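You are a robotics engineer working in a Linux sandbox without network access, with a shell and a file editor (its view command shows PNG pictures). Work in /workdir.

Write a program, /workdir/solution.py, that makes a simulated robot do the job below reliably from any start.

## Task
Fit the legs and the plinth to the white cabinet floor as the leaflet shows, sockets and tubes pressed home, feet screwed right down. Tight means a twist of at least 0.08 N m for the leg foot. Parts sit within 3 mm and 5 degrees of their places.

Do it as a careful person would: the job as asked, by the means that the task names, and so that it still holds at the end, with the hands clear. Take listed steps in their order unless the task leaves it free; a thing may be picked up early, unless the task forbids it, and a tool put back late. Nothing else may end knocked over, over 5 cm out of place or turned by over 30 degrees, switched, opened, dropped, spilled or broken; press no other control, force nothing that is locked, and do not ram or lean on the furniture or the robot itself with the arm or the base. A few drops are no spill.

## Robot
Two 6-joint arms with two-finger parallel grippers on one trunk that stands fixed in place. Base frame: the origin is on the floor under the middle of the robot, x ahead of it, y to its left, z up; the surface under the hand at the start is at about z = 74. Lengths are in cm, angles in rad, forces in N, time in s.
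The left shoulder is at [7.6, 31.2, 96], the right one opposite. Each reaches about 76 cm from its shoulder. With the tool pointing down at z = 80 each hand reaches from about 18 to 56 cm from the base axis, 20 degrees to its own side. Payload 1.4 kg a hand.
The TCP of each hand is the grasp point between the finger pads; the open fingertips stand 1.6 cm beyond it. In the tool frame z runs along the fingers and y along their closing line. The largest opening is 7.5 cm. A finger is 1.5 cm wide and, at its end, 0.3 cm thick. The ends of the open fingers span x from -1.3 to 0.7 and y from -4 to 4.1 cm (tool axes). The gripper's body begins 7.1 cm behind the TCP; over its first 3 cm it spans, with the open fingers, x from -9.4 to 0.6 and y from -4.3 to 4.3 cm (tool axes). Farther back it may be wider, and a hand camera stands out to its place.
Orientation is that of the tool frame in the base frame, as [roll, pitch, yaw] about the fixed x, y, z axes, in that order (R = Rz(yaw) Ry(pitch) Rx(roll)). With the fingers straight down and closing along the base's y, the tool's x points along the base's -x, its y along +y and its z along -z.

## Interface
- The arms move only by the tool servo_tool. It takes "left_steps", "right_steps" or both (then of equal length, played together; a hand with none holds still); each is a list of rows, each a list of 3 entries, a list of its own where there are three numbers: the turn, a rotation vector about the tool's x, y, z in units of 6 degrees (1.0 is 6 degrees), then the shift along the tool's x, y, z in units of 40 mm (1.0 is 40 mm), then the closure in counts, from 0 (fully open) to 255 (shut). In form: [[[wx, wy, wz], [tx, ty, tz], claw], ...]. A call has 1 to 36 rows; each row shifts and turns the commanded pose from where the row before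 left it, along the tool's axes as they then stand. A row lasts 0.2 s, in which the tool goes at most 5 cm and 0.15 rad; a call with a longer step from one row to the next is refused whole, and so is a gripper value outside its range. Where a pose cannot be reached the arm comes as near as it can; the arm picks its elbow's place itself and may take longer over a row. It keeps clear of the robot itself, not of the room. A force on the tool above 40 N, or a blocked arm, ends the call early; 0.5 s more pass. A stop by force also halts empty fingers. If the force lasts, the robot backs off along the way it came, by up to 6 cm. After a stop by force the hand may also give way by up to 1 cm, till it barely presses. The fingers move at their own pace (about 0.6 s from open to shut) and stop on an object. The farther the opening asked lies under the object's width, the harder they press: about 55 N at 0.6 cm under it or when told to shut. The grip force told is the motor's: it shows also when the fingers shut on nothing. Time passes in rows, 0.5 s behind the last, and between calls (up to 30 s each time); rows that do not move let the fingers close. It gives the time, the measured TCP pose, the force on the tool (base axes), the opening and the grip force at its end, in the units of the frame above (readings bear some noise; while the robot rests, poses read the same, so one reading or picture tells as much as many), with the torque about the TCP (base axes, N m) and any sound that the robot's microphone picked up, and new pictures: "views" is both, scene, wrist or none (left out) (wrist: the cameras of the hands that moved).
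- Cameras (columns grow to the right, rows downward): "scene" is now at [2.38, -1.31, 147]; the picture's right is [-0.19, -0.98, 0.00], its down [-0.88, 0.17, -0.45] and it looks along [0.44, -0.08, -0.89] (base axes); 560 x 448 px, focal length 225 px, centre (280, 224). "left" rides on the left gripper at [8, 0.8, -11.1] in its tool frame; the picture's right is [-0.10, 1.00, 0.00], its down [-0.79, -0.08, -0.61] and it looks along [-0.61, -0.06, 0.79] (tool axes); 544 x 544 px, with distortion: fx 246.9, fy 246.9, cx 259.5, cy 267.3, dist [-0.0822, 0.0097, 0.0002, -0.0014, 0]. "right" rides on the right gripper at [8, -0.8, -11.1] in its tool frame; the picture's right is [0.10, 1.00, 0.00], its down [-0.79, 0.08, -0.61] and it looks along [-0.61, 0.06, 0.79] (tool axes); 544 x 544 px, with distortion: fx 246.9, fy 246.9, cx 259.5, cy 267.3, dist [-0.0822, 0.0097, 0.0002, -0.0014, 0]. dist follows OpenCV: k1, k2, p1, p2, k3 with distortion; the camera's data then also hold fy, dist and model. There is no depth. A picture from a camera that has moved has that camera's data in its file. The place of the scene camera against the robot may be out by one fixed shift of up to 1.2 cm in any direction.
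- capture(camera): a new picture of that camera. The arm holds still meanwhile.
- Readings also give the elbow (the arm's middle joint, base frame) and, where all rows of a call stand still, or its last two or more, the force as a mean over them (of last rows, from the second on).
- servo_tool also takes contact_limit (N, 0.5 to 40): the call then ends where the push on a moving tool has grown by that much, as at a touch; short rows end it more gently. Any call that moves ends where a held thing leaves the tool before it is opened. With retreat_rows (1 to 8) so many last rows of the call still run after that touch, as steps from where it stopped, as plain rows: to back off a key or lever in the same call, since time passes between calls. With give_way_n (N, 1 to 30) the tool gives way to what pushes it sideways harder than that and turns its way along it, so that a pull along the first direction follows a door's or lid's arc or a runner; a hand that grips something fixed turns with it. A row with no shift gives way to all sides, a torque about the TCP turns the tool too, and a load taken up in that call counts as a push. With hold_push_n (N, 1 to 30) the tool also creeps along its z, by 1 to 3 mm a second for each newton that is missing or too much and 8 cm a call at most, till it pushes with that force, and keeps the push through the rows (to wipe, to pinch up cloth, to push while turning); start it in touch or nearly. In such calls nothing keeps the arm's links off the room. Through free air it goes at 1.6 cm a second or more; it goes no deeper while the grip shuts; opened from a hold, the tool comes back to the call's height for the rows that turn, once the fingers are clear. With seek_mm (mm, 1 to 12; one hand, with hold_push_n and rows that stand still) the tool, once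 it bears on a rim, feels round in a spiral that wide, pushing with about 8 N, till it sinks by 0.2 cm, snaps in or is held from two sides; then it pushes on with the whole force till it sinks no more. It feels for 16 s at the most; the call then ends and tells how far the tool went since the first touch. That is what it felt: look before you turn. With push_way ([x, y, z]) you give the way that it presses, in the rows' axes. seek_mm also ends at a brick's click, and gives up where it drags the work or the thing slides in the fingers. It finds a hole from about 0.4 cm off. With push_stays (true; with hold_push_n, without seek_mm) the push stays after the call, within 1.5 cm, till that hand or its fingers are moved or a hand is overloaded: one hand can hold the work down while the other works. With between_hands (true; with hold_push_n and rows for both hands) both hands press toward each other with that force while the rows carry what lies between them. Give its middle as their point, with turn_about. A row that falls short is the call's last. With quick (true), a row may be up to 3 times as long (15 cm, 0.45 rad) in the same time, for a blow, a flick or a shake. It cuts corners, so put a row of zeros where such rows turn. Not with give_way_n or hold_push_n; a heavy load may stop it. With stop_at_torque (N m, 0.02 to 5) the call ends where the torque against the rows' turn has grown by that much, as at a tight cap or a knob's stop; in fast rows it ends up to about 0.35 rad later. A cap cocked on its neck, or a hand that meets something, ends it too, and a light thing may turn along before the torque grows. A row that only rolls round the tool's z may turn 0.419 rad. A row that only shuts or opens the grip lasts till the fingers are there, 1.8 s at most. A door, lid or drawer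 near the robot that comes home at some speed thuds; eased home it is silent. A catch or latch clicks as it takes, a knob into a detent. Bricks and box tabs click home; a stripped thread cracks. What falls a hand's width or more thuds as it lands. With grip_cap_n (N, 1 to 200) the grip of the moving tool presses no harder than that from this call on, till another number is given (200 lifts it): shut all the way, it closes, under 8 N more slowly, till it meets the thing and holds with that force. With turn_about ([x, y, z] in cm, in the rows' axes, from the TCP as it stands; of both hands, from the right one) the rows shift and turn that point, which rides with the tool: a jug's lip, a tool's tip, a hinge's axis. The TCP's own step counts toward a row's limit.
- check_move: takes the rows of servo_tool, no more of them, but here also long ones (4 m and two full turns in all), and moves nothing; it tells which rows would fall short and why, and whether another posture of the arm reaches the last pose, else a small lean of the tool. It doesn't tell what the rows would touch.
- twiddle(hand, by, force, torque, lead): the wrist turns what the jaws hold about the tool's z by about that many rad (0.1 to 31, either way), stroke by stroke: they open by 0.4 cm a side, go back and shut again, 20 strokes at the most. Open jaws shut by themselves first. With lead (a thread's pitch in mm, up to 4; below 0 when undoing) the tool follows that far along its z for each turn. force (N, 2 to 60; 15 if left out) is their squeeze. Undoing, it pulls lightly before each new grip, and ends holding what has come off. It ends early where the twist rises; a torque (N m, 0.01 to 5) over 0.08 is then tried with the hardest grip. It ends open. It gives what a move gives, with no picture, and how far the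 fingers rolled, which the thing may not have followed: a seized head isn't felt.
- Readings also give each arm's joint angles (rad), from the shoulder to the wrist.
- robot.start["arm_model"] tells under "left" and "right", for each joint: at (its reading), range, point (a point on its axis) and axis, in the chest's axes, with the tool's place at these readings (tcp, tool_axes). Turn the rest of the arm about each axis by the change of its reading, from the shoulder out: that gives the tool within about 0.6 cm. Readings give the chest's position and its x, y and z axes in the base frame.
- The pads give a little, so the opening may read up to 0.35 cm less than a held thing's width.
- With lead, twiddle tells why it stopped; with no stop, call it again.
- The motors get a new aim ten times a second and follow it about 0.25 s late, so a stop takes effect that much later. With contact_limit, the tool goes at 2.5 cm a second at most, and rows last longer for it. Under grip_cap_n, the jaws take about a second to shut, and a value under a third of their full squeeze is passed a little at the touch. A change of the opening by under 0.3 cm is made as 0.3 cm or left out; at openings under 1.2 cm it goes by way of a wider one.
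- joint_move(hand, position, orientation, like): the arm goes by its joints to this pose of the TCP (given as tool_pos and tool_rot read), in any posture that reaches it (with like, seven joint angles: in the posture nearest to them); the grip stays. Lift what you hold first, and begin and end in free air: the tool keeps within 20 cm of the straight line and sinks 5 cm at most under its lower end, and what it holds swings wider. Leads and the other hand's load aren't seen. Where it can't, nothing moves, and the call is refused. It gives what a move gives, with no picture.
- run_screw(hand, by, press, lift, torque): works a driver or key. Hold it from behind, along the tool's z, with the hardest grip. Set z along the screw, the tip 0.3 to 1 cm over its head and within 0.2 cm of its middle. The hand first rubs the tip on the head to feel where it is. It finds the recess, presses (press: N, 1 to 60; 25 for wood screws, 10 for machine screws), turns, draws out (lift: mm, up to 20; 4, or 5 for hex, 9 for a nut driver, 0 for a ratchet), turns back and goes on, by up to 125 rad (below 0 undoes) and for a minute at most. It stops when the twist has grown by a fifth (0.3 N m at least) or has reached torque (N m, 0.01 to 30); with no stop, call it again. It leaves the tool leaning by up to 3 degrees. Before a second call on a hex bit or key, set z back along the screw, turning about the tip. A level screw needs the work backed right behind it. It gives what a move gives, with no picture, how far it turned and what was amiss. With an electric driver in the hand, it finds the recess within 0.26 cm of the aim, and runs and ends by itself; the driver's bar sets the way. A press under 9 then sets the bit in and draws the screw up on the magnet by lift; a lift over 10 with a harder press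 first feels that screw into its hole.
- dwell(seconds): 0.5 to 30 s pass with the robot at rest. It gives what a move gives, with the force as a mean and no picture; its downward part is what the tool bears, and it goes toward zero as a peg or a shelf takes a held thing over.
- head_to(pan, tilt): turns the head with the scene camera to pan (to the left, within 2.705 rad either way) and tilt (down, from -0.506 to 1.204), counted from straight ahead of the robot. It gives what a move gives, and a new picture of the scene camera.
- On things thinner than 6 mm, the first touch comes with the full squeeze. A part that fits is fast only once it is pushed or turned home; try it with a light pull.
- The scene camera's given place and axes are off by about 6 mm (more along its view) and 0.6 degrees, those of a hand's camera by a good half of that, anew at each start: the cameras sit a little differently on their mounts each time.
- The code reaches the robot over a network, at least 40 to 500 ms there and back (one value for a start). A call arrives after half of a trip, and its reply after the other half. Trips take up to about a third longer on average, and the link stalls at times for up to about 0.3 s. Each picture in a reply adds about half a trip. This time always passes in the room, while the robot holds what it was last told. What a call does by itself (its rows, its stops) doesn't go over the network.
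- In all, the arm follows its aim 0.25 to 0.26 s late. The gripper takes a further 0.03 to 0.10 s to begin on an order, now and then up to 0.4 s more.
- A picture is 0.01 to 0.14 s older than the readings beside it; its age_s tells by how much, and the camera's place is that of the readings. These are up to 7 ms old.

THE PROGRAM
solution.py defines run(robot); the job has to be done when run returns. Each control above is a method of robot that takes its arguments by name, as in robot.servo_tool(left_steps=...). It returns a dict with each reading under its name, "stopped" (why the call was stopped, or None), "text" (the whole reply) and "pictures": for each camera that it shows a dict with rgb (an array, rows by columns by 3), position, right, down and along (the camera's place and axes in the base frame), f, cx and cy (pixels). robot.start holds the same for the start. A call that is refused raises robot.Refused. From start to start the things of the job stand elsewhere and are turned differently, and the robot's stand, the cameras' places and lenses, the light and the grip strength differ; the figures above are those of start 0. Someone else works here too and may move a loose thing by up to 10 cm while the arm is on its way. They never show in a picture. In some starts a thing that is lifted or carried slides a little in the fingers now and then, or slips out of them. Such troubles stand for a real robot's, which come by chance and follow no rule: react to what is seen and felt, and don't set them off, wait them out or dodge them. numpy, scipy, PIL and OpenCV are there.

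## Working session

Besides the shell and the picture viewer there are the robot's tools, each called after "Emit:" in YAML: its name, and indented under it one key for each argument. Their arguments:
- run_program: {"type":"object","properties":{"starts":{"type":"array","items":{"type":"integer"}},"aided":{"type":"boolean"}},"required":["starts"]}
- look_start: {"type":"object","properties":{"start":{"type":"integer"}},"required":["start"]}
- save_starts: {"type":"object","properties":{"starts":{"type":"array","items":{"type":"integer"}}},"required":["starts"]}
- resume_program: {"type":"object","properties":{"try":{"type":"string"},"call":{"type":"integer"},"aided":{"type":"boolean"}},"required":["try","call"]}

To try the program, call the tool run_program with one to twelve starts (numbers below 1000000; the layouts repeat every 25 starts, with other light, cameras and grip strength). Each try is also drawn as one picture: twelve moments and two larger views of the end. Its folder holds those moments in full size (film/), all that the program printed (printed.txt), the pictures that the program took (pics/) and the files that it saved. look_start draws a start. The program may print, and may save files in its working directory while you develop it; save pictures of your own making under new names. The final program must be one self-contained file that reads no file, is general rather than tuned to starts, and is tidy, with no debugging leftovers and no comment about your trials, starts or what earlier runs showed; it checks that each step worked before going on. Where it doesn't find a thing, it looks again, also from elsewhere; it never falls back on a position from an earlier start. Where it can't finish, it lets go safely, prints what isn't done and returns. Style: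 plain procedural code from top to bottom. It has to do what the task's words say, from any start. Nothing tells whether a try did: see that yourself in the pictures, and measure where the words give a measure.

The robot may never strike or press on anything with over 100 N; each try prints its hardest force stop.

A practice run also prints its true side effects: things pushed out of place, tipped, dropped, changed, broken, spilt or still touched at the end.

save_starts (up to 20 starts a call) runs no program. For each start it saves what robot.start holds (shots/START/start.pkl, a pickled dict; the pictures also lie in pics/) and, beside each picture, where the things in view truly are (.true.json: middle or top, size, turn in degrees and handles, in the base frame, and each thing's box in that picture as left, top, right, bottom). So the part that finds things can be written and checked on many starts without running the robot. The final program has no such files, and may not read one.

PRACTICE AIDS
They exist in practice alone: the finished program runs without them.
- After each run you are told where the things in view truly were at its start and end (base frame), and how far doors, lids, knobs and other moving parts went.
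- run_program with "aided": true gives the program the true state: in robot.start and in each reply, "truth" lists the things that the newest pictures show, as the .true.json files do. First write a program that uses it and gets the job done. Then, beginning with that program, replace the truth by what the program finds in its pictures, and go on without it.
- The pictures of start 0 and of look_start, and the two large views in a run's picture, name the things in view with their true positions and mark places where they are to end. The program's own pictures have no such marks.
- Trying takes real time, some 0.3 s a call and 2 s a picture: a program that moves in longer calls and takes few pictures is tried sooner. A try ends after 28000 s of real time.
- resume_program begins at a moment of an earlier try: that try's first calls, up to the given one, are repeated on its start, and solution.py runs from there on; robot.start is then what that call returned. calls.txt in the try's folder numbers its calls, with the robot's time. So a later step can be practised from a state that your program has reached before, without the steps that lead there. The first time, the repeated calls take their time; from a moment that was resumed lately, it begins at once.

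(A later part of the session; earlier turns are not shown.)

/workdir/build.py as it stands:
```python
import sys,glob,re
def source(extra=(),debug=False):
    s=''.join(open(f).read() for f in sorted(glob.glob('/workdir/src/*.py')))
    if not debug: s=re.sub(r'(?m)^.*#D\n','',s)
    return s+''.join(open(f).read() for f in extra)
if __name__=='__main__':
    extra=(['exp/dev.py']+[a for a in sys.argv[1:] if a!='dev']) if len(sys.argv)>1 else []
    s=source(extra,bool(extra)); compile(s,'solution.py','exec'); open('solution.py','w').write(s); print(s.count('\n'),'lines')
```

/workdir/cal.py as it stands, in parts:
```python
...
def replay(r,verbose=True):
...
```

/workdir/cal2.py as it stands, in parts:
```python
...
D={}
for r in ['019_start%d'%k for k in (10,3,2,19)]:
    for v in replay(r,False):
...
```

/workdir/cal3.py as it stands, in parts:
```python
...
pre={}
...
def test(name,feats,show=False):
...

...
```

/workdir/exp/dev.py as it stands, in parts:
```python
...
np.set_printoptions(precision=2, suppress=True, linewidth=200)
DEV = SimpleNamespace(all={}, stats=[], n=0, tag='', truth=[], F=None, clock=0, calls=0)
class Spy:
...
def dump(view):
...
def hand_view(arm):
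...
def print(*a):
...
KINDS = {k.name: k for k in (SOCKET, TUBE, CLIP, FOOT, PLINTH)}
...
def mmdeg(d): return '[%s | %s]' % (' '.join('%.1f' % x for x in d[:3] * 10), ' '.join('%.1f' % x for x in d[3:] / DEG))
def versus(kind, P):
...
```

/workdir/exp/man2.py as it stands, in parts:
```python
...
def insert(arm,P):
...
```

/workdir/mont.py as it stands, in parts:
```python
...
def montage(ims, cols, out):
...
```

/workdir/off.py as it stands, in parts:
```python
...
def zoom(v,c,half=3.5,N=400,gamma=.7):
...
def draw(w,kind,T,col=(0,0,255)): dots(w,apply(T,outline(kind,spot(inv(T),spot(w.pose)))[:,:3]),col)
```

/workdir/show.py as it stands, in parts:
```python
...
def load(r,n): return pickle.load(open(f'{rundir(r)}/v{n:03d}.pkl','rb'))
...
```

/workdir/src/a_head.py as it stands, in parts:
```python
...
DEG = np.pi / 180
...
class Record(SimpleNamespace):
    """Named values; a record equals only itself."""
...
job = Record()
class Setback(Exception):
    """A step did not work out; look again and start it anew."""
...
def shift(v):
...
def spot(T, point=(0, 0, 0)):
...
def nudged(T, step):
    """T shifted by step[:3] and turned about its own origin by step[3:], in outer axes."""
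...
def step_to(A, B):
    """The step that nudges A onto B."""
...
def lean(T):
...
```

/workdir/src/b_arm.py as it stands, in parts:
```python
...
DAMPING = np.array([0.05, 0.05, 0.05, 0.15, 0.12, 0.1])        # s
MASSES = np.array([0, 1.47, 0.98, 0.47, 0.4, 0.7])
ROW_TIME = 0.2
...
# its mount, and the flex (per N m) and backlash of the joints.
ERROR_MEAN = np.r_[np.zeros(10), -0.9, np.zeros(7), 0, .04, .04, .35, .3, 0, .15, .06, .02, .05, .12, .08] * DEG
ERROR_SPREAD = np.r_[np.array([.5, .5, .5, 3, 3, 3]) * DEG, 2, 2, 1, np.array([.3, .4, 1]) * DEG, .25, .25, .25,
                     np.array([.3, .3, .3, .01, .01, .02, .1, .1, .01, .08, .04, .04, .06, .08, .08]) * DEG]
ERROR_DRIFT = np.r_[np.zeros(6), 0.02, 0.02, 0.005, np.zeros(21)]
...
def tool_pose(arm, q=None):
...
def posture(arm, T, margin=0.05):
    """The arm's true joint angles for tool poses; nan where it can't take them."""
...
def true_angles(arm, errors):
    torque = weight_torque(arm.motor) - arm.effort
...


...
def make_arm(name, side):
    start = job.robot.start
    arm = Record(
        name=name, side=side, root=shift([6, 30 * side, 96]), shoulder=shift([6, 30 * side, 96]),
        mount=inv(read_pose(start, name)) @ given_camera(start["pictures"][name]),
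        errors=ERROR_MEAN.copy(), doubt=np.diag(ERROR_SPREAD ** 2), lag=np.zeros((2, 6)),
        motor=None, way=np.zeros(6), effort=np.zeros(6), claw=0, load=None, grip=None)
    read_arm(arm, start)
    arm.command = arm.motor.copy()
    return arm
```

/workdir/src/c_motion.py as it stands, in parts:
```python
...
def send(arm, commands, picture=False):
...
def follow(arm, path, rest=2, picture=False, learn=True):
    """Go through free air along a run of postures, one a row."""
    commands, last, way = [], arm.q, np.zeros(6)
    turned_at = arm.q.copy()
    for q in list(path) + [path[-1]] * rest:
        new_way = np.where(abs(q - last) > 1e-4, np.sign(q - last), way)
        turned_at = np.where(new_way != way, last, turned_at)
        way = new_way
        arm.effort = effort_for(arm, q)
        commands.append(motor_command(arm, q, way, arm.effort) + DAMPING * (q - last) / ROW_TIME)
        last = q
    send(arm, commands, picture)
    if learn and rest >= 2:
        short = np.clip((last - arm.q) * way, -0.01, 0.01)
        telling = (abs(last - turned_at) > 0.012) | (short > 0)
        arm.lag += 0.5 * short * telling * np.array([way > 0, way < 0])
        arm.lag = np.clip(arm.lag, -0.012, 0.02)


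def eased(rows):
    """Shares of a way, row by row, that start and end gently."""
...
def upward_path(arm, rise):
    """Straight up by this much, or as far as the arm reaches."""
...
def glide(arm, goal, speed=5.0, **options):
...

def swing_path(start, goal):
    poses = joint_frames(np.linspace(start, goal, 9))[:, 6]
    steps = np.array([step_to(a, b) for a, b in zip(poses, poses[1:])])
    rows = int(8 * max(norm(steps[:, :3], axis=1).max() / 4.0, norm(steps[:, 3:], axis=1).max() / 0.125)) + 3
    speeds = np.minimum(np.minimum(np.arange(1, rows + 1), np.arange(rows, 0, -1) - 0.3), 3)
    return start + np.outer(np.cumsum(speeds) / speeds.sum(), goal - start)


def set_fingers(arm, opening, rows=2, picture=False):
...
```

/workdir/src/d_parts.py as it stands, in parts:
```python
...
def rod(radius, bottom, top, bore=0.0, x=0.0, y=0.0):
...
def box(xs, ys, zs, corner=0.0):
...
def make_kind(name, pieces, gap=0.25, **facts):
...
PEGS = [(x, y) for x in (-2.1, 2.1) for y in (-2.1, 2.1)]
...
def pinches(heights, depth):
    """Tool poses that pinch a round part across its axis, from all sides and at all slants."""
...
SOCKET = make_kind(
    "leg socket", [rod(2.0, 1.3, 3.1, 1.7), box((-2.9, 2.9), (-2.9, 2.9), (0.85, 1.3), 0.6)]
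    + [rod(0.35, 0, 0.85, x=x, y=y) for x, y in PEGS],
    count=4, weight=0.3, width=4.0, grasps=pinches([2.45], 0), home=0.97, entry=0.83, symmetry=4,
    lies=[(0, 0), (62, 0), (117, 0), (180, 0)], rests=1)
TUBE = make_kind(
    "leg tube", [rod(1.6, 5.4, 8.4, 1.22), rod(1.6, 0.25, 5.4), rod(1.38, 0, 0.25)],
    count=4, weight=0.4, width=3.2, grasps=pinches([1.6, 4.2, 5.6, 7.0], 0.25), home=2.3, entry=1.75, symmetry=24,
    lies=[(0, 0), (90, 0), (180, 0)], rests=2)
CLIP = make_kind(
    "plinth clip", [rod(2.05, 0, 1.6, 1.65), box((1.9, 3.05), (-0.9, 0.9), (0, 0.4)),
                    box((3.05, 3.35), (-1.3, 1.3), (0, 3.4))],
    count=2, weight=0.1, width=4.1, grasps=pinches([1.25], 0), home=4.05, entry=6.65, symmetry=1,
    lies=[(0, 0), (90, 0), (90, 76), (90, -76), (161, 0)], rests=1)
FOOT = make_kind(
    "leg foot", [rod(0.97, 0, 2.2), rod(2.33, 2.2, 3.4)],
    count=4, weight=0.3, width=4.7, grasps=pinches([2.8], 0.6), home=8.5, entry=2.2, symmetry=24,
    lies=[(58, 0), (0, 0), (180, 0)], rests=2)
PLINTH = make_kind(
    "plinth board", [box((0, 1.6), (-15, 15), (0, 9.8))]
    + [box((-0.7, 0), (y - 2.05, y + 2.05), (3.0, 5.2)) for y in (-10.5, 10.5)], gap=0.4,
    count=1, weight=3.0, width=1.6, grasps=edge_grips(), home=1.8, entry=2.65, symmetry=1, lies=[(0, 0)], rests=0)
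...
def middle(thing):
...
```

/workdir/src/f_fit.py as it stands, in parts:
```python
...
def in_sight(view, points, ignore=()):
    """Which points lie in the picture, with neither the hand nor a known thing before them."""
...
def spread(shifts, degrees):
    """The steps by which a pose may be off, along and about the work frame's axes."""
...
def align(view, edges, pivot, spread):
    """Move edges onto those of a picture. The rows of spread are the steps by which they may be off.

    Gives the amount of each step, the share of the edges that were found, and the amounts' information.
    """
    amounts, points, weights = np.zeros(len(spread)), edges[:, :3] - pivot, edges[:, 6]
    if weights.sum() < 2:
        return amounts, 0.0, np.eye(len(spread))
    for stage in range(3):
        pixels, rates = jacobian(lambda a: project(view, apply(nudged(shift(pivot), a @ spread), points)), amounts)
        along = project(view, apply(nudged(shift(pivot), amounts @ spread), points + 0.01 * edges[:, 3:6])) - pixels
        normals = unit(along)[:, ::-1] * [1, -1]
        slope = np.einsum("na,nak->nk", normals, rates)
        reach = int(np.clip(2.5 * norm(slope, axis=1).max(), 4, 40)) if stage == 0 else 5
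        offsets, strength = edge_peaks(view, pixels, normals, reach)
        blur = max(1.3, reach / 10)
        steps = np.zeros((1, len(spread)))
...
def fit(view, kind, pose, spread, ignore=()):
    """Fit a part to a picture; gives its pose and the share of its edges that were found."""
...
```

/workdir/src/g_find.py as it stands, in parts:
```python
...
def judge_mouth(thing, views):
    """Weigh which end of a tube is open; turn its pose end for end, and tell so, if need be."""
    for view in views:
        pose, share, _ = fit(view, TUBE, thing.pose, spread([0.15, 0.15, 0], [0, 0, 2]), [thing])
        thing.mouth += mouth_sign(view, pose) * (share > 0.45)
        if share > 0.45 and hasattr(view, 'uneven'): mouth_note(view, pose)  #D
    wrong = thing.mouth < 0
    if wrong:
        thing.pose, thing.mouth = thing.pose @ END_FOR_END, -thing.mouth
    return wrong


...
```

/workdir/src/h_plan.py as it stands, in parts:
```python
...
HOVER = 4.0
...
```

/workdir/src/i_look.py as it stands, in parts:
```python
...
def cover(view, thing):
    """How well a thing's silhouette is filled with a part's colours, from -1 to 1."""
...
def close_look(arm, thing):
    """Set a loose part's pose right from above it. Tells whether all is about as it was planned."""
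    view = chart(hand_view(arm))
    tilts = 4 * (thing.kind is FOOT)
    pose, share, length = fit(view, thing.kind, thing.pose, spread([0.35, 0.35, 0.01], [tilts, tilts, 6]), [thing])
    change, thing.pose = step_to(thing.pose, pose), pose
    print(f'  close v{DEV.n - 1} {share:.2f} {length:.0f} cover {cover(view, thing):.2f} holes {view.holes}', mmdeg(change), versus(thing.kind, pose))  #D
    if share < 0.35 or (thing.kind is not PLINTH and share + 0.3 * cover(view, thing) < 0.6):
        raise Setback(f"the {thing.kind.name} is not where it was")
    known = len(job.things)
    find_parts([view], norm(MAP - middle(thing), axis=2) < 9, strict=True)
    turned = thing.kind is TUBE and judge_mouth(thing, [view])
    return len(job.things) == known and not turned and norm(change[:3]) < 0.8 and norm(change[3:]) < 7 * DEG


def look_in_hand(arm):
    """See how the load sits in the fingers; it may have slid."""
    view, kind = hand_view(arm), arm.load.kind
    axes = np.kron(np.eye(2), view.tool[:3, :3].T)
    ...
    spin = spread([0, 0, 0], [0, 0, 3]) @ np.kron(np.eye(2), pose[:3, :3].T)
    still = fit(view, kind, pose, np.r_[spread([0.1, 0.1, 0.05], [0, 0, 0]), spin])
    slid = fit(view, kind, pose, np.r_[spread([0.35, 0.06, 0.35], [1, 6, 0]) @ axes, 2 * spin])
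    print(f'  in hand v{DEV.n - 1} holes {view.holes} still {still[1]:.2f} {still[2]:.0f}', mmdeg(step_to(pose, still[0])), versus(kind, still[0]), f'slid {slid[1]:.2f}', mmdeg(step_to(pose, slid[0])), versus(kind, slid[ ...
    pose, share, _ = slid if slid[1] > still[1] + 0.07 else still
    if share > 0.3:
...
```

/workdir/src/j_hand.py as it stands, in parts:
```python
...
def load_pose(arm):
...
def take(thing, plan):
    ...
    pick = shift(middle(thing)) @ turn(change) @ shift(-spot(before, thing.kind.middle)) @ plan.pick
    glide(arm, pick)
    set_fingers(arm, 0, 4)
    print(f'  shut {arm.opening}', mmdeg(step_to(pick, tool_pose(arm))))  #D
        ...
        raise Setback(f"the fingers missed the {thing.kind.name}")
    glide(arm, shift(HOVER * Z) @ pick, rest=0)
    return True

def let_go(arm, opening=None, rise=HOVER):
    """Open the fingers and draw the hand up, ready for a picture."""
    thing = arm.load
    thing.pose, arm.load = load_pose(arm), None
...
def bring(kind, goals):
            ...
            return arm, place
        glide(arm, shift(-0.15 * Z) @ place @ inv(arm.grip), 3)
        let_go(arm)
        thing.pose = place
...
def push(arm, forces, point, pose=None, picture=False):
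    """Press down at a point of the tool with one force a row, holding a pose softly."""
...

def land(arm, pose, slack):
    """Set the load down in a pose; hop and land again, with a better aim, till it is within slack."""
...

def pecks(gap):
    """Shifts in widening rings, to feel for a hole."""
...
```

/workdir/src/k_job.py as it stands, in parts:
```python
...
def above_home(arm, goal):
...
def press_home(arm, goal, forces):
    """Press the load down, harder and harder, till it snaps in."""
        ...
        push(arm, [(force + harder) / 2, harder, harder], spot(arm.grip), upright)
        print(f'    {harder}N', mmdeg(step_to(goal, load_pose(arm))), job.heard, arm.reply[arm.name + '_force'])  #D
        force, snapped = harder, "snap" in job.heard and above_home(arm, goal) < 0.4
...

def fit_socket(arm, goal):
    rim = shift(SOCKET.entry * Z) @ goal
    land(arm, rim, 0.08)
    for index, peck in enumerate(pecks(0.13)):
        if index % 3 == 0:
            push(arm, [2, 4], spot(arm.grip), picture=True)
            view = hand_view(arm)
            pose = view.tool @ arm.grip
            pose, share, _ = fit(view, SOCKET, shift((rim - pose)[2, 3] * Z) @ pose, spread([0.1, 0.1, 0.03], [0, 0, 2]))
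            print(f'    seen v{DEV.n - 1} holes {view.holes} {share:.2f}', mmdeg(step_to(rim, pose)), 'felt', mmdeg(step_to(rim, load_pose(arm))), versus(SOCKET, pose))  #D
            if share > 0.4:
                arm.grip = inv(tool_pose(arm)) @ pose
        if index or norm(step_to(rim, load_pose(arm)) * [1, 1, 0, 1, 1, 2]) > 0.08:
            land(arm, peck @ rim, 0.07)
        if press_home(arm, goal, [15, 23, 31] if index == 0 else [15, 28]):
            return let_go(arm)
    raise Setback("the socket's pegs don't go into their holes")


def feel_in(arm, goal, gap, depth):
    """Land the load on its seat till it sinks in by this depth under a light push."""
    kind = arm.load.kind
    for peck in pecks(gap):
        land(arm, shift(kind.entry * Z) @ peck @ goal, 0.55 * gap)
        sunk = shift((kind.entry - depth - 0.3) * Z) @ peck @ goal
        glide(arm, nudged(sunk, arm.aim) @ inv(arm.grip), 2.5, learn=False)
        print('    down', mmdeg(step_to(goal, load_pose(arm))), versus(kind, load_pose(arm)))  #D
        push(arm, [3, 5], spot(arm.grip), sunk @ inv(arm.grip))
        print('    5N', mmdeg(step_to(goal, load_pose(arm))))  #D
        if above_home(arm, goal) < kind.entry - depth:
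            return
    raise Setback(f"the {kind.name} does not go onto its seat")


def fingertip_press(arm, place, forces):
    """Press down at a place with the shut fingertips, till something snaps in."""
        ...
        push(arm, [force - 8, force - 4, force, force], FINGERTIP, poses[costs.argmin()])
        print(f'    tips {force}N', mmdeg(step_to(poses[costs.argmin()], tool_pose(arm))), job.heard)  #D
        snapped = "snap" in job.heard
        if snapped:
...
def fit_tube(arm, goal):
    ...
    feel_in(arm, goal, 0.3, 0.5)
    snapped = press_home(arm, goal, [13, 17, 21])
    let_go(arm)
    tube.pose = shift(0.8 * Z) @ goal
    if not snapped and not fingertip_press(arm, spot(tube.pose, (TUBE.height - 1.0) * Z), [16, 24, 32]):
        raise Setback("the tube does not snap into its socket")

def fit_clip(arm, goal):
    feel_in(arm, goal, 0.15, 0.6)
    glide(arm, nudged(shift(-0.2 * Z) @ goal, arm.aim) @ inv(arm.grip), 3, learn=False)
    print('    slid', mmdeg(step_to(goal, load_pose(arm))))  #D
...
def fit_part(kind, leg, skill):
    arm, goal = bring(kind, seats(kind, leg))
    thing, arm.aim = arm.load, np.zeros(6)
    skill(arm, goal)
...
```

```bash
cd /workdir && python3 - <<'E'
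s=open('/workdir/cal3.py').read()
s=s[:s.index("\ntest('way'")]+'''
for k in (.3,.5): test('mix%g'%k,[(lambda a:k*a.way+(1-k)*np.tanh((a.command-a.motor)/.005),.1)])
k=np.array([.4,0,0,1,.6,0]);test('mixk',[(lambda a:k*a.way+(1-k)*np.tanh((a.command-a.motor)/.005),.1)],True)
for W,y,J,a,m in pre['019_start19','left'][1]:
    if m['n'] in (2,3,4,41,42,43,44,45,51,52): print(m['n'],a.way,((a.command-a.motor)*1e3).round(1))
'''
open('/workdir/cal3.py','w').write(s)
E
python3 cal3.py
```

```text
mix0.3 872 2046 [-0.19 -0.09 -0.   -0.03 -0.12 -0.06] [0.03 0.03 0.03 0.04 0.02 0.03]
mix0.5 954 2119 [-0.17 -0.09 -0.01 -0.03 -0.12 -0.06] [0.03 0.02 0.03 0.04 0.03 0.03]
('019_start10', 'left') []
('019_start10', 'right') []
('019_start3', 'left') [(37, 12)]
('019_start3', 'right') []
('019_start2', 'left') [(29, 12)]
('019_start2', 'right') [(19, 14), (37, 17)]
('019_start19', 'left') [(3, 32), (41, 15), (72, 12), (74, 12)]
('019_start19', 'right') [(23, 12), (46, 20), (48, 14)]
mixk 822 2004 [-0.18 -0.09  0.01 -0.02 -0.13 -0.06] [0.03 0.03 0.03 0.04 0.03 0.03]
2 [-1.  1. -1.  1.  1. -1.] [-9.  27.6 -8.3 16.9 18.6 -8.3]
3 [ 1.  1. -1.  1. -1.  1.] [  8.4  18.   -8.5  15.5 -16.2   7.5]
4 [ 1. -1.  1. -1.  1. -1.] [  5.9 -33.3   3.2 -17.2  19.4 -10.5]
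41 [-1.  1. -1. -1. -1.  1.] [  7.7  13.7  -1.8 -30.2 -14.4  13.1]
42 [ 0.05  1.   -0.95  1.   -1.   -0.63] [ -0.5  27.5  17.5  39.5 -11.8   1. ]
43 [ 0.37  0.87 -1.    1.   -0.27  0.92] [ -1.5  27.   22.   38.6 -14.9  -0.9]
44 [-0.17  1.   -1.    0.32  0.09  0.47] [  0.2  25.5  23.1  38.6 -16.2  -0.5]
45 [ 1. -1. -1.  1. -1.  1.] [  3.2 -32.6 -14.7  15.7 -12.6  10.9]
51 [-1.  1. -1.  1. -1. -1.] [  0.2  21.3  -4.4  11.6 -14.5  -5.7]
52 [-0.18 -0.31  1.    1.    0.51 -0.69] [ 0.3 24.7 11.3  1.2 18.   1. ]
```

```bash
cd /workdir && python3 - <<'E'
s=open('src/b_arm.py').read()
s=s.replace(".15, .06, .02, .05, .12, .08] * DEG",".19, .09, 0, .03, .12, .06] * DEG").replace(".08, .04, .04, .06, .08, .08]) * DEG",".04, .04, .04, .04, .04, .04]) * DEG")
s=s.replace('''    return arm.motor + errors[:6] + errors[18:24] * torque - errors[24:] * arm.way''','''    drag = 0.35 * arm.way + 0.65 * np.tanh((arm.command - arm.motor) / 0.005)
    return arm.motor + errors[:6] + errors[18:24] * torque - errors[24:] * drag''')
s=s.replace('''motor=None, way''','''motor=None, command=0, way''')
s=s.replace('''    arm.command = arm.motor.copy()
    return arm''','''    arm.command = arm.motor.copy()
    arm.q = true_angles(arm, arm.errors)
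    return arm''')
open('src/b_arm.py','w').write(s)
E
cat > shp.py <<'E'
from cal import *
V=[]
for r in ['019_start%d'%k for k in (10,3,2,19)]:
    for v in replay(r,False):
        if r=='019_start3' and v.n>37: break
        a=v.arm
        if a.load: a.load.pose=v.tool@a.grip
        for t in job.things+[a.load]*bool(a.load):
            if t.kind is PLINTH or norm(middle(t)-spot(v.pose))>(21 if t.kind in (SOCKET,TUBE) else 27) or not in_sight(v,middle(t)[None]+1.5*np.array([X,-X,Y,-Y]),[t]).any(): continue
            p,s=fit(v,t.kind,t.pose,spread([.2,.2,.2],[1,1,4]),[t])
            if s>.5: V.append((r,v.n,t.kind.name,p,Record(smooth=v.smooth,rgb=v.rgb.astype(np.uint8),free=v.free,pose=v.pose,lens=v.lens,dist=v.dist),s,'hand' if t is a.load else 'seat' if t.seat is not None else 'loose',t.pose))
pickle.dump(V,open('shapes.pkl','wb'))
import collections
print(collections.Counter((x[2],x[6]) for x in V))
E
python3 shp.py
cat > shp2.py <<'E'
from off import *
V=pickle.load(open('shapes.pkl','rb'));job.things=[];job.bench=[];job.arms=[]
def socket(p): return [rod(p[0],p[3],p[1],p[2]),box((-p[4],p[4]),(-p[4],p[4]),(0.85,p[3]),p[5])]+[rod(p[6],p[7],0.85,x=x,y=y) for x,y in PEGS]
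def tube(p): return [rod(p[0],5.4,p[1],p[2]),rod(p[0],p[3],5.4),rod(p[4],0,p[3])]
def foot(p): return [rod(p[0],0,p[1]),rod(p[2],p[1],p[3])]
def clip(p): return [rod(p[0],0,p[1],p[2]),box((1.9,p[3]),(-p[4],p[4]),(0,.4)),box((p[3],p[5]),(-p[6],p[6]),(0,p[7]))]
M={'leg socket':(socket,[2,3.1,1.7,1.3,2.9,.6,.35,0]),'leg tube':(tube,[1.6,8.4,1.22,.25,1.38]),'leg foot':(foot,[.97,2.2,2.33,3.4]),'plinth clip':(clip,[2.05,1.6,1.65,3.05,.9,3.35,1.3,3.4])}
name=sys.argv[1];f,p=M[name];p=np.array(p);L=[x for x in V if x[2]==name][:36]
def score(p,show=False):
    k=make_kind(name,f(p));R=[fit(x[4],k,x[3],spread([.06,.06,.06],[.5,.5,.5])) for x in L]
    if show:
        for w in ('seat','loose','hand'):
            d=np.array([np.r_[step_to(x[7],r[0])[:3]*10,lean(r[0])/DEG,r[1]] for x,r in zip(L,R) if x[6]==w])
            if len(d): print(w,len(d),np.median(d,0),d.std(0))
    return np.mean([r[1] for r in R])
b=score(p,True)
for h in (.06,.03,.015):
  for rep in range(2):
    for i in range(len(p)):
        for s in (h,-h):
            q=p.copy();q[i]+=s;c=score(q)
            if c>b+5e-4: b,p=c,q;break
print(name,'%.3f'%b,p.round(3).tolist());score(p,True)
E
(timeout 550 python3 shp2.py 'leg socket' > s1.txt &  timeout 550 python3 shp2.py 'leg tube' > s2.txt; wait); cat s1.txt s2.txt
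```

```text
Counter({('leg socket', 'loose'): 43, ('leg socket', 'hand'): 37, ('leg tube', 'loose'): 36, ('leg socket', 'seat'): 20, ('leg tube', 'hand'): 9, ('leg foot', 'loose'): 9, ('plinth clip', 'loose'): 5, ('leg tube', 'seat'): 2})
seat 6 [-0.45  0.72 -1.21  1.63  0.68] [1.03 0.87 1.14 0.6  0.06]
loose 15 [ 0.56 -0.1  -1.58  0.63  0.7 ] [1.36 1.14 0.91 0.62 0.05]
hand 15 [ 0.03 -0.23  0.22  0.94  0.76] [1.09 1.22 0.88 0.53 0.04]
leg socket 0.777 [2.06, 3.055, 1.76, 1.24, 2.915, 0.69, 0.29, 0.0]
seat 6 [-0.46  0.64 -0.99  0.97  0.76] [0.99 0.82 0.99 0.52 0.08]
loose 15 [ 0.67 -0.11 -1.63  0.57  0.8 ] [1.42 1.11 0.86 0.39 0.05]
hand 15 [ 0.04 -0.27  0.01  0.67  0.79] [1.11 1.13 0.93 0.39 0.03]
seat 2 [ 0.3   0.11 -0.88  0.18  0.76] [0.3  0.29 0.19 0.06 0.06]
loose 28 [ 0.27 -0.07 -0.62 89.87  0.81] [ 2.13  1.52  0.95 36.75  0.08]
hand 6 [-0.37  0.19  0.57  0.93  0.82] [ 1.41  0.52  0.55 42.04  0.07]
leg tube 0.802 [1.6, 8.4, 1.265, 0.25, 1.41]
seat 2 [ 0.28  0.12 -0.88  0.15  0.77] [0.28 0.29 0.18 0.09 0.06]
loose 28 [ 0.28 -0.13 -0.67 89.88  0.82] [ 2.14  1.55  0.93 36.76  0.08]
hand 6 [-0.36  0.15  0.59  0.93  0.82] [ 1.42  0.5   0.55 42.03  0.08]
```

```bash
cd /workdir && (timeout 550 python3 shp2.py 'leg foot' > s1.txt &  timeout 550 python3 shp2.py 'plinth clip' > s2.txt; wait); cat s1.txt s2.txt; cat > t.py <<'E'
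from off import *
V=pickle.load(open('shapes.pkl','rb'));ims=[]
for x in [x for x in V if x[2]=='leg foot'][:4]+[x for x in V if x[2]=='plinth clip'][:4]:
    k=KINDS[x[2]];v=x[4];v.rgb=v.rgb.astype(np.float32);w=zoom(v,spot(x[3],k.middle),3.8,380,.6);draw(w,k,x[3]);ims.append(w.im)
montage(ims,4,'v/a.png')
E
python3 t.py
```

```text
loose 9 [-0.27 -0.13 -0.73 57.82  0.56] [ 0.93  1.    0.31 28.51  0.1 ]
leg foot 0.547 [0.985, 2.17, 2.33, 3.37]
loose 9 [-0.24  0.04 -0.57 57.79  0.56] [ 0.94  0.92  0.31 28.5   0.1 ]
loose 5 [ 1.81 -0.17 -2.75  1.31  0.6 ] [0.81 1.   0.49 0.25 0.02]
plinth clip 0.625 [2.05, 1.6, 1.65, 3.065, 0.855, 3.35, 1.3, 3.31]
loose 5 [ 1.77 -0.15 -2.7   1.35  0.62] [0.85 0.98 0.58 0.22 0.03]
```

View /workdir/v/a.png

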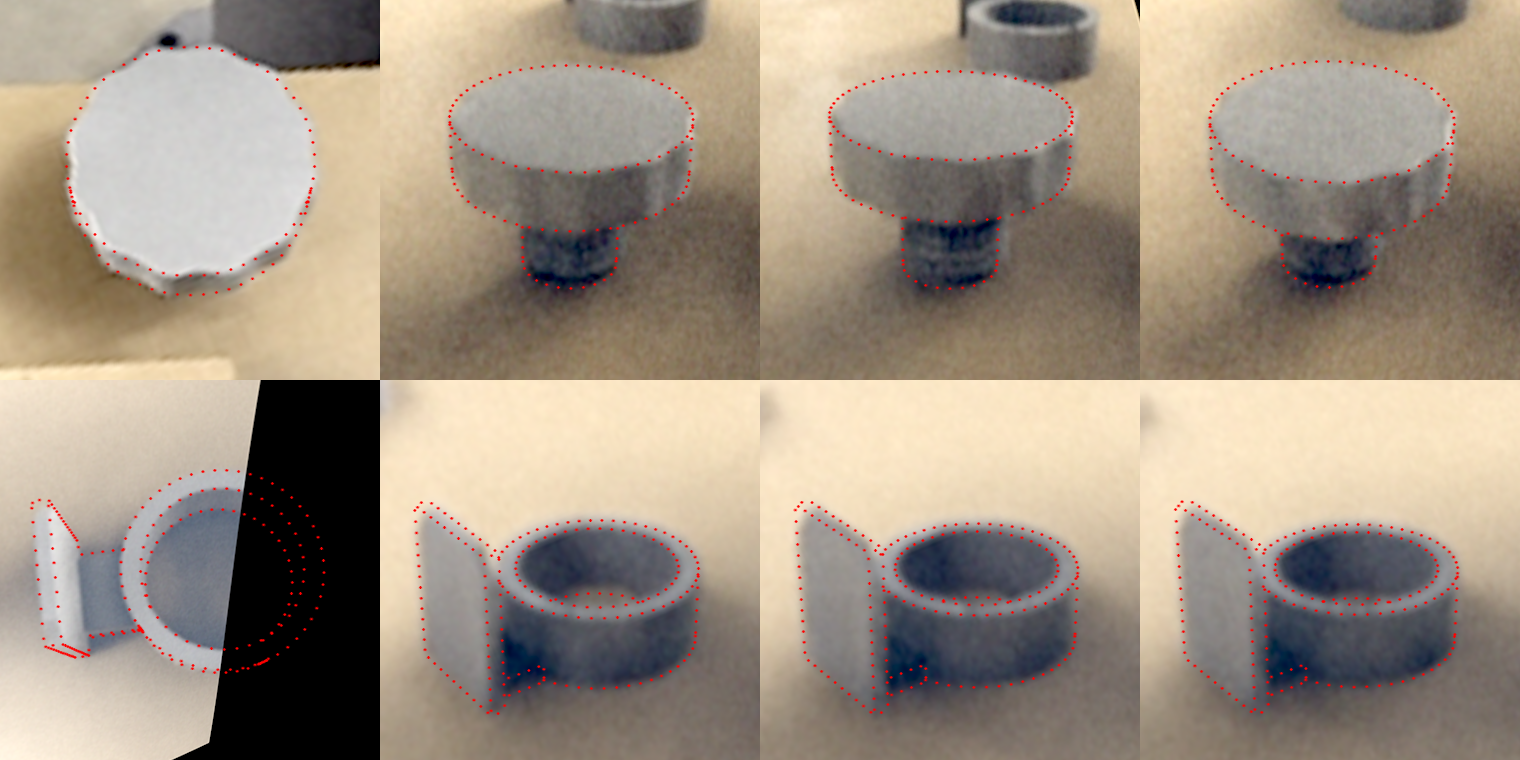

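```bash
cd /workdir && ls runs/019_start3 | head -20 | tr '\n' ' '; grep -E "^ *(158|159|160)\b" runs/019_start3/calls.txt | cut -c1-700; awk '$1>=272' runs/019_start19/log.txt | cut -c1-150;  grep -E "^ *(283|284)\b" runs/019_start19/calls.txt | cut -c1-700; awk '$1>=111 && $1<=135' runs/019_start19/log.txt | cut -c1-150 | grep "N \["
```

```text
calls.txt film film.png log.txt mouth.txt pics printed.txt solution.py v000.pkl v001.pkl v002.pkl v003.pkl v004.pkl v005.pkl v006.pkl v007.pkl v008.pkl v009.pkl v010.pkl v011.pkl 158 450.4 s servo_tool
159 452.1 s servo_tool
160 453.0 s joint_move
 272  835     down [-1.6 0.6 10.4 | -0.0 -0.2 -0.0] <-0.8 -0.4 -0.6 y-7 t1/0>
 273  836     5N [-0.3 1.2 10.9 | 0.2 -0.5 0.2]
 274  837     13N [0.6 4.3 0.2 | 1.1 -0.3 0.8]  [-1.5, -0.3, 8.6]
 275  839     17N [0.8 4.0 -1.1 | 1.0 -0.3 0.7]  [-2.4, -2.1, 16.1]
 276  840     21N [-0.9 4.5 -3.7 | 1.1 0.0 0.6]  [-0.6, -1.6, 19.4]
 282  853     tips 16N [-1.1 1.5 -4.3 | 0.4 0.5 0.1] 
 283  854     tips 24N [-2.6 0.5 -7.3 | 0.6 1.0 -0.1] 
 285  857 SETBACK the left arm was stopped: stopped in row 4 (left hand): the arm was blocked (hand on something outside); the commanded pose is now t
283 854.3 s servo_tool
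284 856.4 s servo_tool
 119  423     15N [0.9 -0.5 7.0 | -0.1 0.1 0.2]  [7.7, -6.9, 15.7]
 120  424     23N [-0.3 -0.6 4.4 | -0.0 0.4 -0.0]  [4.0, -3.6, 20.3]
 121  425     31N [-1.7 -0.6 -2.2 | 0.2 0.8 -0.1]  [9.9, -8.2, 27.6]
 126  437     15N [0.2 -0.7 7.3 | -0.1 0.4 -0.2]  [-0.3, 1.5, 12.7]
 127  438     28N [-0.2 -1.1 2.0 | -0.1 0.5 -0.3]  [7.6, -5.4, 25.1]
 133  453     15N [-1.4 -2.4 6.8 | -0.5 -0.0 -0.3]  [8.1, -6.3, 15.0]
 134  455     28N [-3.4 -1.4 -2.1 | -0.0 0.7 -0.4]  [1.6, -0.9, 25.5]
```

```bash
cd /workdir
python3 - <<'E'
s=open('src/d_parts.py').read()
s=s.replace('''[rod(2.0, 1.3, 3.1, 1.7), box((-2.9, 2.9), (-2.9, 2.9), (0.85, 1.3), 0.6)]
    + [rod(0.35, 0, 0.85, x=x, y=y) for x, y in PEGS],
    count=4, weight=0.3, width=4.0, grasps=pinches([2.45], 0), home=0.97, entry=0.83,''','''[rod(2.05, 1.25, 3.05, 1.75), box((-2.9, 2.9), (-2.9, 2.9), (0.85, 1.25), 0.7)]
    + [rod(0.3, 0, 0.85, x=x, y=y) for x, y in PEGS],
    count=4, weight=0.3, width=4.1, grasps=pinches([2.35], 0), home=0.95, entry=0.85,''')
s=s.replace("rod(1.6, 5.4, 8.4, 1.22), rod(1.6, 0.25, 5.4), rod(1.38, 0, 0.25)","rod(1.6, 5.4, 8.4, 1.26), rod(1.6, 0.25, 5.4), rod(1.41, 0, 0.25)").replace("home=2.3, entry=1.75","home=2.2, entry=1.8")
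s=s.replace("home=4.05, entry=6.65","home=4.0, entry=6.6").replace("home=8.5, entry=2.2","home=8.4, entry=2.2").replace("rod(0.97, 0, 2.2)","rod(1.0, 0, 2.2)")
open('src/d_parts.py','w').write(s)
s=open('src/g_find.py').read()
s=s.replace("pose, share, _ = fit(view, TUBE","pose, share = fit(view, TUBE")
open('src/g_find.py','w').write(s)
s=open('src/i_look.py').read()
s=s.replace("pose, share, length = fit","pose, share = fit").replace("{share:.2f} {length:.0f} cover","{share:.2f} cover").replace(" {still[2]:.0f}","").replace("pose, share, _ = slid if","pose, share = slid if").replace("holes {view.holes}","cal {view.holes} {view.share:.2f} {view.chi:.0f}")
s=s.replace("spread([0.1, 0.1, 0.05], [0, 0, 0]), spin","spread([0.1, 0.1, 0.1], [0, 0, 0]), spin").replace("0, 0]), spin])","0, 0]), spin], [arm.load])").replace("2 * spin])","2 * spin], [arm.load])")
open('src/i_look.py','w').write(s)
E
python3 - <<'E'
import sys;sys.path.insert(0,'/workdir')
from show import *
d=load('019_start10',38)
for a in d['job']['arms']:
    if a.name=='left': print(a.reply['text'][:1500]);print(a.reply.keys())
E
```

```text
clock: 393.2
left_tool_pos: [44.45, 12.56, 84.03]
left_tool_rot: [3.101, -0.791, 0.85]
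left_force: [-0.8, 0.0, -5.2]
left_moment: [-0.09, -0.16, 0.06]
left_gripper_width: 4.67
left_grip_force: 0.0
left_joint angles: [0.787, 0.745, 0.0, 1.723, 0.682, 2.361, -1.518]
left_elbow: [20.02, 15.9, 115.4]
right_tool_pos: [19.98, -62.13, 104.46]
right_tool_rot: [-3.138, 0.351, 2.004]
right_force: [0.3, -0.1, 0.2]
right_moment: [-0.04, -0.02, -0.04]
right_gripper_width: 7.5
right_grip_force: 0.0
right_joint angles: [-1.161, 0.175, 0.0, 1.375, 1.243, 1.566, -0.021]
right_elbow: [8.61, -35.98, 121.98]
left joints allow a turn about the tool's z of: [0.524, -3.665]
chest position: [-0.01, 0.0, 96.01]
chest axes: [[1.0, 0.0, 0.0], [0.0, 1.0, 0.0], [0.0, 0.0, 1.0]]
head pan, tilt: [-0.098, 1.051]
dict_keys(['stopped', 'text', 'clock', 'left_tool_pos', 'left_tool_rot', 'left_force', 'left_moment', 'left_gripper_width', 'left_grip_force', 'left_joint angles', 'left_elbow', 'right_tool_pos', 'right_tool_rot', 'right_force', 'right_moment', 'right_gripper_width', 'right_grip_force', 'right_joint angles', 'right_elbow', "left joints allow a turn about the tool's z of", 'chest position', 'chest axes', 'head pan, tilt', 'truth'])
```

```bash
cd /workdir && python3 - <<'E'
s=open('src/j_hand.py').read()
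i=s.index('def land(');j=s.index('def pecks(')
s=s[:i]+s[j:]
s=s.replace('''    glide(arm, pick)
    set_fingers(arm, 0, 4)''','''    land(arm, pick, 0)
    set_fingers(arm, 0, 4)''')
s=s.replace('''    glide(arm, shift(HOVER * Z) @ pick, rest=0)
''','''    follow(arm, upward_path(arm, HOVER), rest=0)
''')
s=s.replace('''        glide(arm, shift(-0.15 * Z) @ place @ inv(arm.grip), 3)
''','''        land(arm, place @ inv(arm.grip), 0.2)
''')
s=s.replace('''    send(arm, commands, picture)
''','''    picture = picture or DEV.pics  #D
    send(arm, commands, picture)
''')
open('src/j_hand.py','w').write(s)
s=open('src/c_motion.py').read()
s=s.replace('''def swing_path(''','''def land(arm, goal, beyond):
    """Come down exactly on a tool pose, and aim this far below it.

    The hand halts just above, with every joint on its way there, to see how far they lag.
    """
    q, above = posture(arm, shift(np.outer([0, 1.2], Z)) @ goal, 0)
    if np.isnan(q + above).any():
        raise Setback("a pose is out of reach")
    way = np.where(q < above, -1, 1)
    run_up = way * np.maximum(RUN_UP - abs(q - above), 0)
    approach = q - np.outer([1, 0.85, 0.65, 0.5, 0.45], q - above) - np.outer([1, 0.8, 0.5, 0.33, 0.25], run_up)
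    for _ in range(3):
        hop = upward_path(arm, max(goal[2, 3] + 1 - tool_pose(arm)[2, 3], 0))
        shares = eased(int(norm(spot(tool_pose(arm, hop[-1])) - spot(goal) - Z) / 0.8) + 2)
        follow(arm, np.vstack([hop[2:], hop[-1] + np.outer(shares, approach[0] - hop[-1]), approach]))
        print('    halt', ((arm.q - approach[-1]) * way * 1e3).round(1))  #D
        if np.all((arm.q - q) * way < 0.08 * RUN_UP):
            break
    heights = np.r_[0.4, 0.3, np.arange(0.15, -beyond, -0.3), -beyond]
    path = posture(arm, shift(np.outer(heights, Z)) @ goal, -0.05)
    send(arm, path[~np.isnan(path[:, 0])] + arm.command - arm.q)


def swing_path(''')
open('src/c_motion.py','w').write(s)
s=open('src/b_arm.py').read()
s=s.replace('''MASSES =''','''RUN_UP = np.array([15, 12, 12, 25, 25, 25]) * 1e-3             # travel that takes up a joint's play, rad
MASSES =''')
open('src/b_arm.py','w').write(s)

s=open('src/k_job.py').read()
i=s.index('def fit_socket');j=s.index('def fingertip_press')
s=s[:i]+'''def fit_socket(arm, goal):
    rim = shift(SOCKET.entry * Z) @ goal
    for peck in [np.eye(4)] + pecks(0.13):
        land(arm, peck @ rim @ inv(arm.grip), 0.2)
        print('    land', mmdeg(step_to(peck @ rim, load_pose(arm))))  #D
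        push(arm, [2, 4], spot(arm.grip), picture=True); print('    4N', mmdeg(step_to(rim, load_pose(arm))), versus(SOCKET, rim))  #D
        if press_home(arm, goal, [15, 23, 31]):
            return let_go(arm)
        push(arm, [3, 3], spot(arm.grip), picture=True)
        view = hand_view(arm)
        pose = view.tool @ arm.grip
        pose, share = fit(view, SOCKET, shift((rim - pose)[2, 3] * Z) @ pose, spread([0.15, 0.15, 0.1], [1, 1, 2]), [arm.load])
        print(f'    seen v{DEV.n - 1} {view.share:.2f} {view.chi:.0f} {share:.2f}', mmdeg(step_to(rim, pose)), 'felt', mmdeg(step_to(rim, load_pose(arm))), versus(SOCKET, pose))  #D
        if share > 0.5:
            arm.grip = inv(tool_pose(arm)) @ pose
    raise Setback("the socket's pegs don't go into their holes")


def feel_in(arm, goal, gap, depth):
    """Land the load on its seat till it sinks in by this depth under a light push."""
    kind = arm.load.kind
    for peck in pecks(gap):
        rim = shift(kind.entry * Z) @ peck @ goal @ inv(arm.grip)
        land(arm, rim, depth + 0.3)
        print('    down', mmdeg(step_to(peck @ goal, load_pose(arm))))  #D
        push(arm, [3, 5], spot(arm.grip), shift(-(depth + 0.3) * Z) @ rim)
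        print('    5N', mmdeg(step_to(goal, load_pose(arm))), versus(kind, goal), job.heard)  #D
        if above_home(arm, goal) < kind.entry - depth:
            return
    raise Setback(f"the {kind.name} does not go onto its seat")


'''+s[j:]
s=s.replace("job.heard, arm.reply[arm.name + '_force'])  #D","job.heard, arm.reply[arm.name + '_force'], versus(arm.load.kind, goal) * DEV.pics)  #D")
s=s.replace("tool_pose(arm))), job.heard)  #D","tool_pose(arm))), job.heard, versus(TUBE, shift(place * [1, 1, 0] + 2.2 * Z)) * DEV.pics)  #D")
s=s.replace("glide(arm, nudged(shift(-0.2 * Z) @ goal, arm.aim) @ inv(arm.grip), 3, learn=False)","glide(arm, shift(-0.2 * Z) @ goal @ inv(arm.grip), 3, learn=False)")
s=s.replace("job.heard)  #D\n    push(arm, [2, 0]","job.heard, versus(CLIP, goal))  #D\n    push(arm, [2, 0]")
s=s.replace("thing, arm.aim = arm.load, np.zeros(6)","thing = arm.load").replace("pose, share, length = fit","pose, share = fit").replace(" {length:.0f}","")
s=s.replace("glide(arm, shift(-0.15 * Z) @ place @ inv(arm.grip), 3)","land(arm, place @ inv(arm.grip), 0.2)")
s=s.replace('''    snapped = press_home(arm, goal, [13, 17, 21])''','''    snapped = press_home(arm, goal, [9, 13, 17])''')
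s=s.replace('''    if not snapped and not fingertip_press(arm, spot(tube.pose, (TUBE.height - 1.0) * Z), [16, 24, 32]):
        raise Setback("the tube does not snap into its socket")''','''    if not snapped:
        fingertip_press(arm, spot(tube.pose, (TUBE.height - 1.0) * Z), [16, 22, 28])''')
open('src/k_job.py','w').write(s)
s=open('src/i_look.py').read()
s=s.replace("if share < 0.35 or (thing.kind is not PLINTH and share + 0.3 * cover(view, thing) < 0.6):","if share < 0.35 or (thing.kind is not PLINTH and share + 0.3 * cover(view, thing) < 0.45):")
open('src/i_look.py','w').write(s)
s=open('exp/dev.py').read()
s=s.replace("clock=0, calls=0)","clock=0, calls=0, pics=True)")
open('exp/dev.py','w').write(s)
s=open('src/z_run.py').read()
s=s.replace("range(2)","range(3)")
open('src/z_run.py','w').write(s)
E
python3 build.py dev && python3 -c "import solution"
```

```text
1838 lines
```

Emit:
run_program:
  starts: [10,3,2,19]
  aided: true

```text
start 10: the program ran to its end; ended at 789 s after 304 calls; force stops 0; side effects: none; picture: runs/020_start10/film.png
truly, at the start (base frame, cm): plinth clip middle [44.0, -47.9, 75.7], turned -18.0 degrees; plinth clip middle [47.7, -33.3, 75.7], turned -8.0 degrees; plinth board middle [39.0, -40.6, 78.9], turned -180.0 degrees; leg socket middle [31.0, 22.8, 75.6], turned -96.0 degrees; leg tube middle [54.5, 25.9, 75.6], turned -113.0 degrees; leg foot middle [28.1, -49.6, 75.7], turned -59.0 degrees; leg socket middle [31.8, 37.1, 75.6], turned -142.0 degrees; leg tube middle [47.8, 24.5, 78.2], turned -80.0 degrees; leg foot middle [62.9, -16.0, 75.7], turned 160.0 degrees; leg socket middle [39.7, 23.7, 75.6], turned -67.0 degrees; leg tube middle [63.2, 41.0, 75.6], turned 159.0 degrees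; leg foot middle [50.6, -24.9, 75.7], turned 115.0 degrees; leg socket middle [48.0, 37.4, 75.6], turned 138.0 degrees; leg tube middle [54.2, 51.8, 75.6], turned -155.0 degrees; leg foot middle [21.4, -10.7, 75.7], turned -75.0 degrees; cabinet floor middle [39.5, 1.0, 74.9], turned -90.0 degrees
truly, at the end (base frame, cm): plinth clip middle [58.5, 21.4, 75.7], turned 58.0 degrees; plinth clip middle [45.3, -9.5, 79.7], turned -90.0 degrees; plinth board middle [39.0, -40.6, 78.9], turned -180.0 degrees; leg socket middle [44.7, 11.5, 76.4], turned 90.0 degrees; leg tube middle [44.1, 10.6, 79.6], turned -112.0 degrees; leg foot middle [28.1, -49.6, 75.7], turned -59.0 degrees; leg socket middle [31.0, -9.6, 76.5], turned -180.0 degrees; leg tube middle [44.7, -9.5, 80.4], turned -125.0 degrees; leg foot middle [62.9, -16.0, 75.7], turned 160.0 degrees; leg socket middle [31.0, 11.4, 76.5], turned -90.0 degrees; leg tube middle [31.0, 11.4, 80.4], turned -57.0 degrees; leg foot middle [50.6, -24.9, 75.7], turned 115.0 degrees; leg socket middle [44.7, -9.5, 76.4], turned 0.0 degrees; leg tube middle [31.0, -9.6, 80.5], turned -87.0 degrees; leg foot middle [21.4, -10.7, 75.7], turned -75.0 degrees; cabinet floor middle [39.5, 1.0, 74.9], turned -90.0 degrees

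start 3: the program ran to its end; ended at 1330 s after 412 calls; force stops 1, the hardest at 48 N; side effects: none; picture: runs/020_start3/film.png
truly, at the start (base frame, cm): plinth clip middle [54.0, -37.7, 75.7], turned 24.0 degrees; plinth clip middle [61.5, -47.1, 75.7], turned -69.0 degrees; plinth board middle [44.0, -55.6, 78.9], turned -180.0 degrees; leg socket middle [30.3, 10.0, 75.6], turned 58.0 degrees; leg tube middle [62.8, 10.0, 75.6], turned 45.0 degrees; leg foot middle [48.5, -47.2, 75.7], turned -168.0 degrees; leg socket middle [30.4, 19.7, 75.6], turned -94.0 degrees; leg tube middle [54.0, 9.6, 75.6], turned -73.0 degrees; leg foot middle [26.7, -41.8, 75.7], turned -33.0 degrees; leg socket middle [45.6, 13.5, 75.6], turned 176.0 degrees; leg tube middle [57.0, 19.7, 75.6], turned 150.0 degrees; leg foot middle [26.9, -35.1, 75.7], turned 170.0 degrees; leg socket middle [41.1, 24.2, 75.6], turned 96.0 degrees; leg tube middle [43.7, 35.2, 75.6], turned -57.0 degrees; leg foot middle [52.5, -64.9, 75.7], turned -64.0 degrees; cabinet floor middle [44.5, -14.0, 74.9], turned -90.0 degrees
truly, at the end (base frame, cm): plinth clip middle [56.4, -39.1, 75.7], turned 12.0 degrees; plinth clip middle [61.5, -47.1, 75.7], turned -69.0 degrees; plinth board middle [44.0, -55.6, 78.9], turned -180.0 degrees; leg socket middle [54.3, -32.4, 76.8], turned -17.0 degrees; leg tube middle [62.8, 10.0, 75.6], turned 45.0 degrees; leg foot middle [51.6, -51.5, 75.7], turned -109.0 degrees; leg socket middle [36.0, -24.5, 76.4], turned -90.0 degrees; leg tube middle [49.7, -3.5, 80.5], turned -149.0 degrees; leg foot middle [26.7, -41.8, 75.7], turned -33.0 degrees; leg socket middle [49.7, -3.5, 76.5], turned -180.0 degrees; leg tube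 middle [26.4, -50.8, 75.6], turned 83.0 degrees; leg foot middle [26.9, -35.1, 75.7], turned 170.0 degrees; leg socket middle [36.0, -3.5, 76.5], turned 90.0 degrees; leg tube middle [53.0, -36.3, 76.1], turned 159.0 degrees; leg foot middle [52.5, -64.9, 75.7], turned -64.0 degrees; cabinet floor middle [44.5, -14.0, 74.9], turned -90.0 degrees

start 2: the program ran to its end; ended at 631 s after 208 calls; force stops 0; side effects: none; picture: runs/020_start2/film.png
truly, at the start (base frame, cm): plinth clip middle [68.7, -12.0, 75.7], turned -175.0 degrees; plinth clip middle [66.3, -35.9, 75.7], turned -105.0 degrees; plinth board middle [49.0, -45.6, 78.9], turned -180.0 degrees; leg socket middle [34.6, 23.5, 75.6], turned -11.0 degrees; leg tube middle [53.9, 21.8, 75.6], turned 87.0 degrees; leg foot middle [49.1, -53.1, 75.7], turned 129.0 degrees; leg socket middle [46.4, 38.5, 75.6], turned 142.0 degrees; leg tube middle [66.4, 23.5, 75.6], turned 41.0 degrees; leg foot middle [56.6, -26.5, 75.7], turned -152.0 degrees; leg socket middle [46.9, 16.3, 75.6], turned -14.0 degrees; leg tube middle [60.6, 32.2, 75.6], turned 134.0 degrees; leg foot middle [28.9, -33.8, 75.7], turned 60.0 degrees; leg socket middle [43.3, 28.1, 75.6], turned 3.0 degrees; leg tube middle [65.5, 46.1, 75.6], turned 40.0 degrees; leg foot middle [53.3, -39.3, 75.7], turned -98.0 degrees; cabinet floor middle [49.5, -4.0, 74.9], turned -90.0 degrees
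truly, at the end (base frame, cm): plinth board middle [49.0, -45.6, 78.9], turned -180.0 degrees; leg socket middle [43.2, -3.3, 78.5], turned -80.0 degrees; leg tube middle [53.9, 21.8, 75.6], turned 87.0 degrees; leg foot middle [49.1, -53.1, 75.7], turned 129.0 degrees; leg socket middle [46.4, 38.5, 75.6], turned 142.0 degrees; leg tube middle [66.4, 23.5, 75.6], turned 41.0 degrees; leg socket middle [46.9, 16.3, 75.6], turned -14.0 degrees; leg tube middle [60.6, 32.2, 75.6], turned 134.0 degrees; leg socket middle [43.3, 28.1, 75.6], turned 3.0 degrees; leg tube middle [65.5, 46.1, 75.6], turned 40.0 degrees; cabinet floor middle [44.1, -7.9, 76.4], turned -114.0 degrees; leaflet middle [86.0, -3.0, 87.3], turned -95.0 degrees

start 19: the program ran to its end; ended at 1029 s after 365 calls; force stops 0; side effects: none; picture: runs/020_start19/film.png
truly, at the start (base frame, cm): plinth clip middle [65.6, -37.7, 75.7], turned 1.0 degrees; plinth clip middle [79.5, -37.9, 75.7], turned 46.0 degrees; plinth board middle [54.0, -55.6, 78.9], turned -180.0 degrees; leg socket middle [40.3, 10.9, 75.6], turned -122.0 degrees; leg tube middle [69.9, 6.6, 75.6], turned 141.0 degrees; leg foot middle [51.3, -32.8, 75.7], turned -2.0 degrees; leg socket middle [42.3, 30.2, 75.6], turned -156.0 degrees; leg tube middle [62.0, 16.6, 78.2], turned -90.0 degrees; leg foot middle [34.0, -12.1, 75.7], turned -115.0 degrees; leg socket middle [53.5, 9.1, 75.6], turned 66.0 degrees; leg tube middle [61.1, 28.9, 75.6], turned -79.0 degrees; leg foot middle [34.3, -32.6, 75.7], turned 134.0 degrees; leg socket middle [53.4, 21.4, 75.6], turned 69.0 degrees; leg tube middle [80.5, 28.1, 75.6], turned 48.0 degrees; leg foot middle [35.2, -44.8, 75.7], turned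 90.0 degrees
truly, at the end (base frame, cm): plinth clip middle [65.6, -37.7, 75.7], turned 1.0 degrees; plinth clip middle [79.5, -37.9, 75.7], turned 46.0 degrees; plinth board middle [54.0, -55.6, 78.9], turned -180.0 degrees; leg socket middle [59.7, -24.5, 76.5], turned -180.0 degrees; leg tube middle [69.9, 6.6, 75.6], turned 141.0 degrees; leg foot middle [51.3, -32.8, 75.7], turned -2.0 degrees; leg socket middle [46.0, -24.6, 76.5], turned -180.0 degrees; leg tube middle [59.6, -24.6, 80.4], turned -22.0 degrees; leg foot middle [34.0, -12.1, 75.7], turned -115.0 degrees; leg socket middle [59.6, -3.5, 76.5], turned 0.0 degrees; leg tube middle [59.7, -3.5, 80.5], turned 89.0 degrees; leg foot middle [34.3, -32.6, 75.7], turned 134.0 degrees; leg socket middle [45.9, -3.5, 76.5], turned 90.0 degrees; leg tube middle [80.5, 28.1, 75.6], turned 48.0 degrees; leg foot middle [35.2, -44.8, 75.7], turned 90.0 degrees; cabinet floor middle [54.4, -14.0, 74.9], turned -90.0 degrees
```

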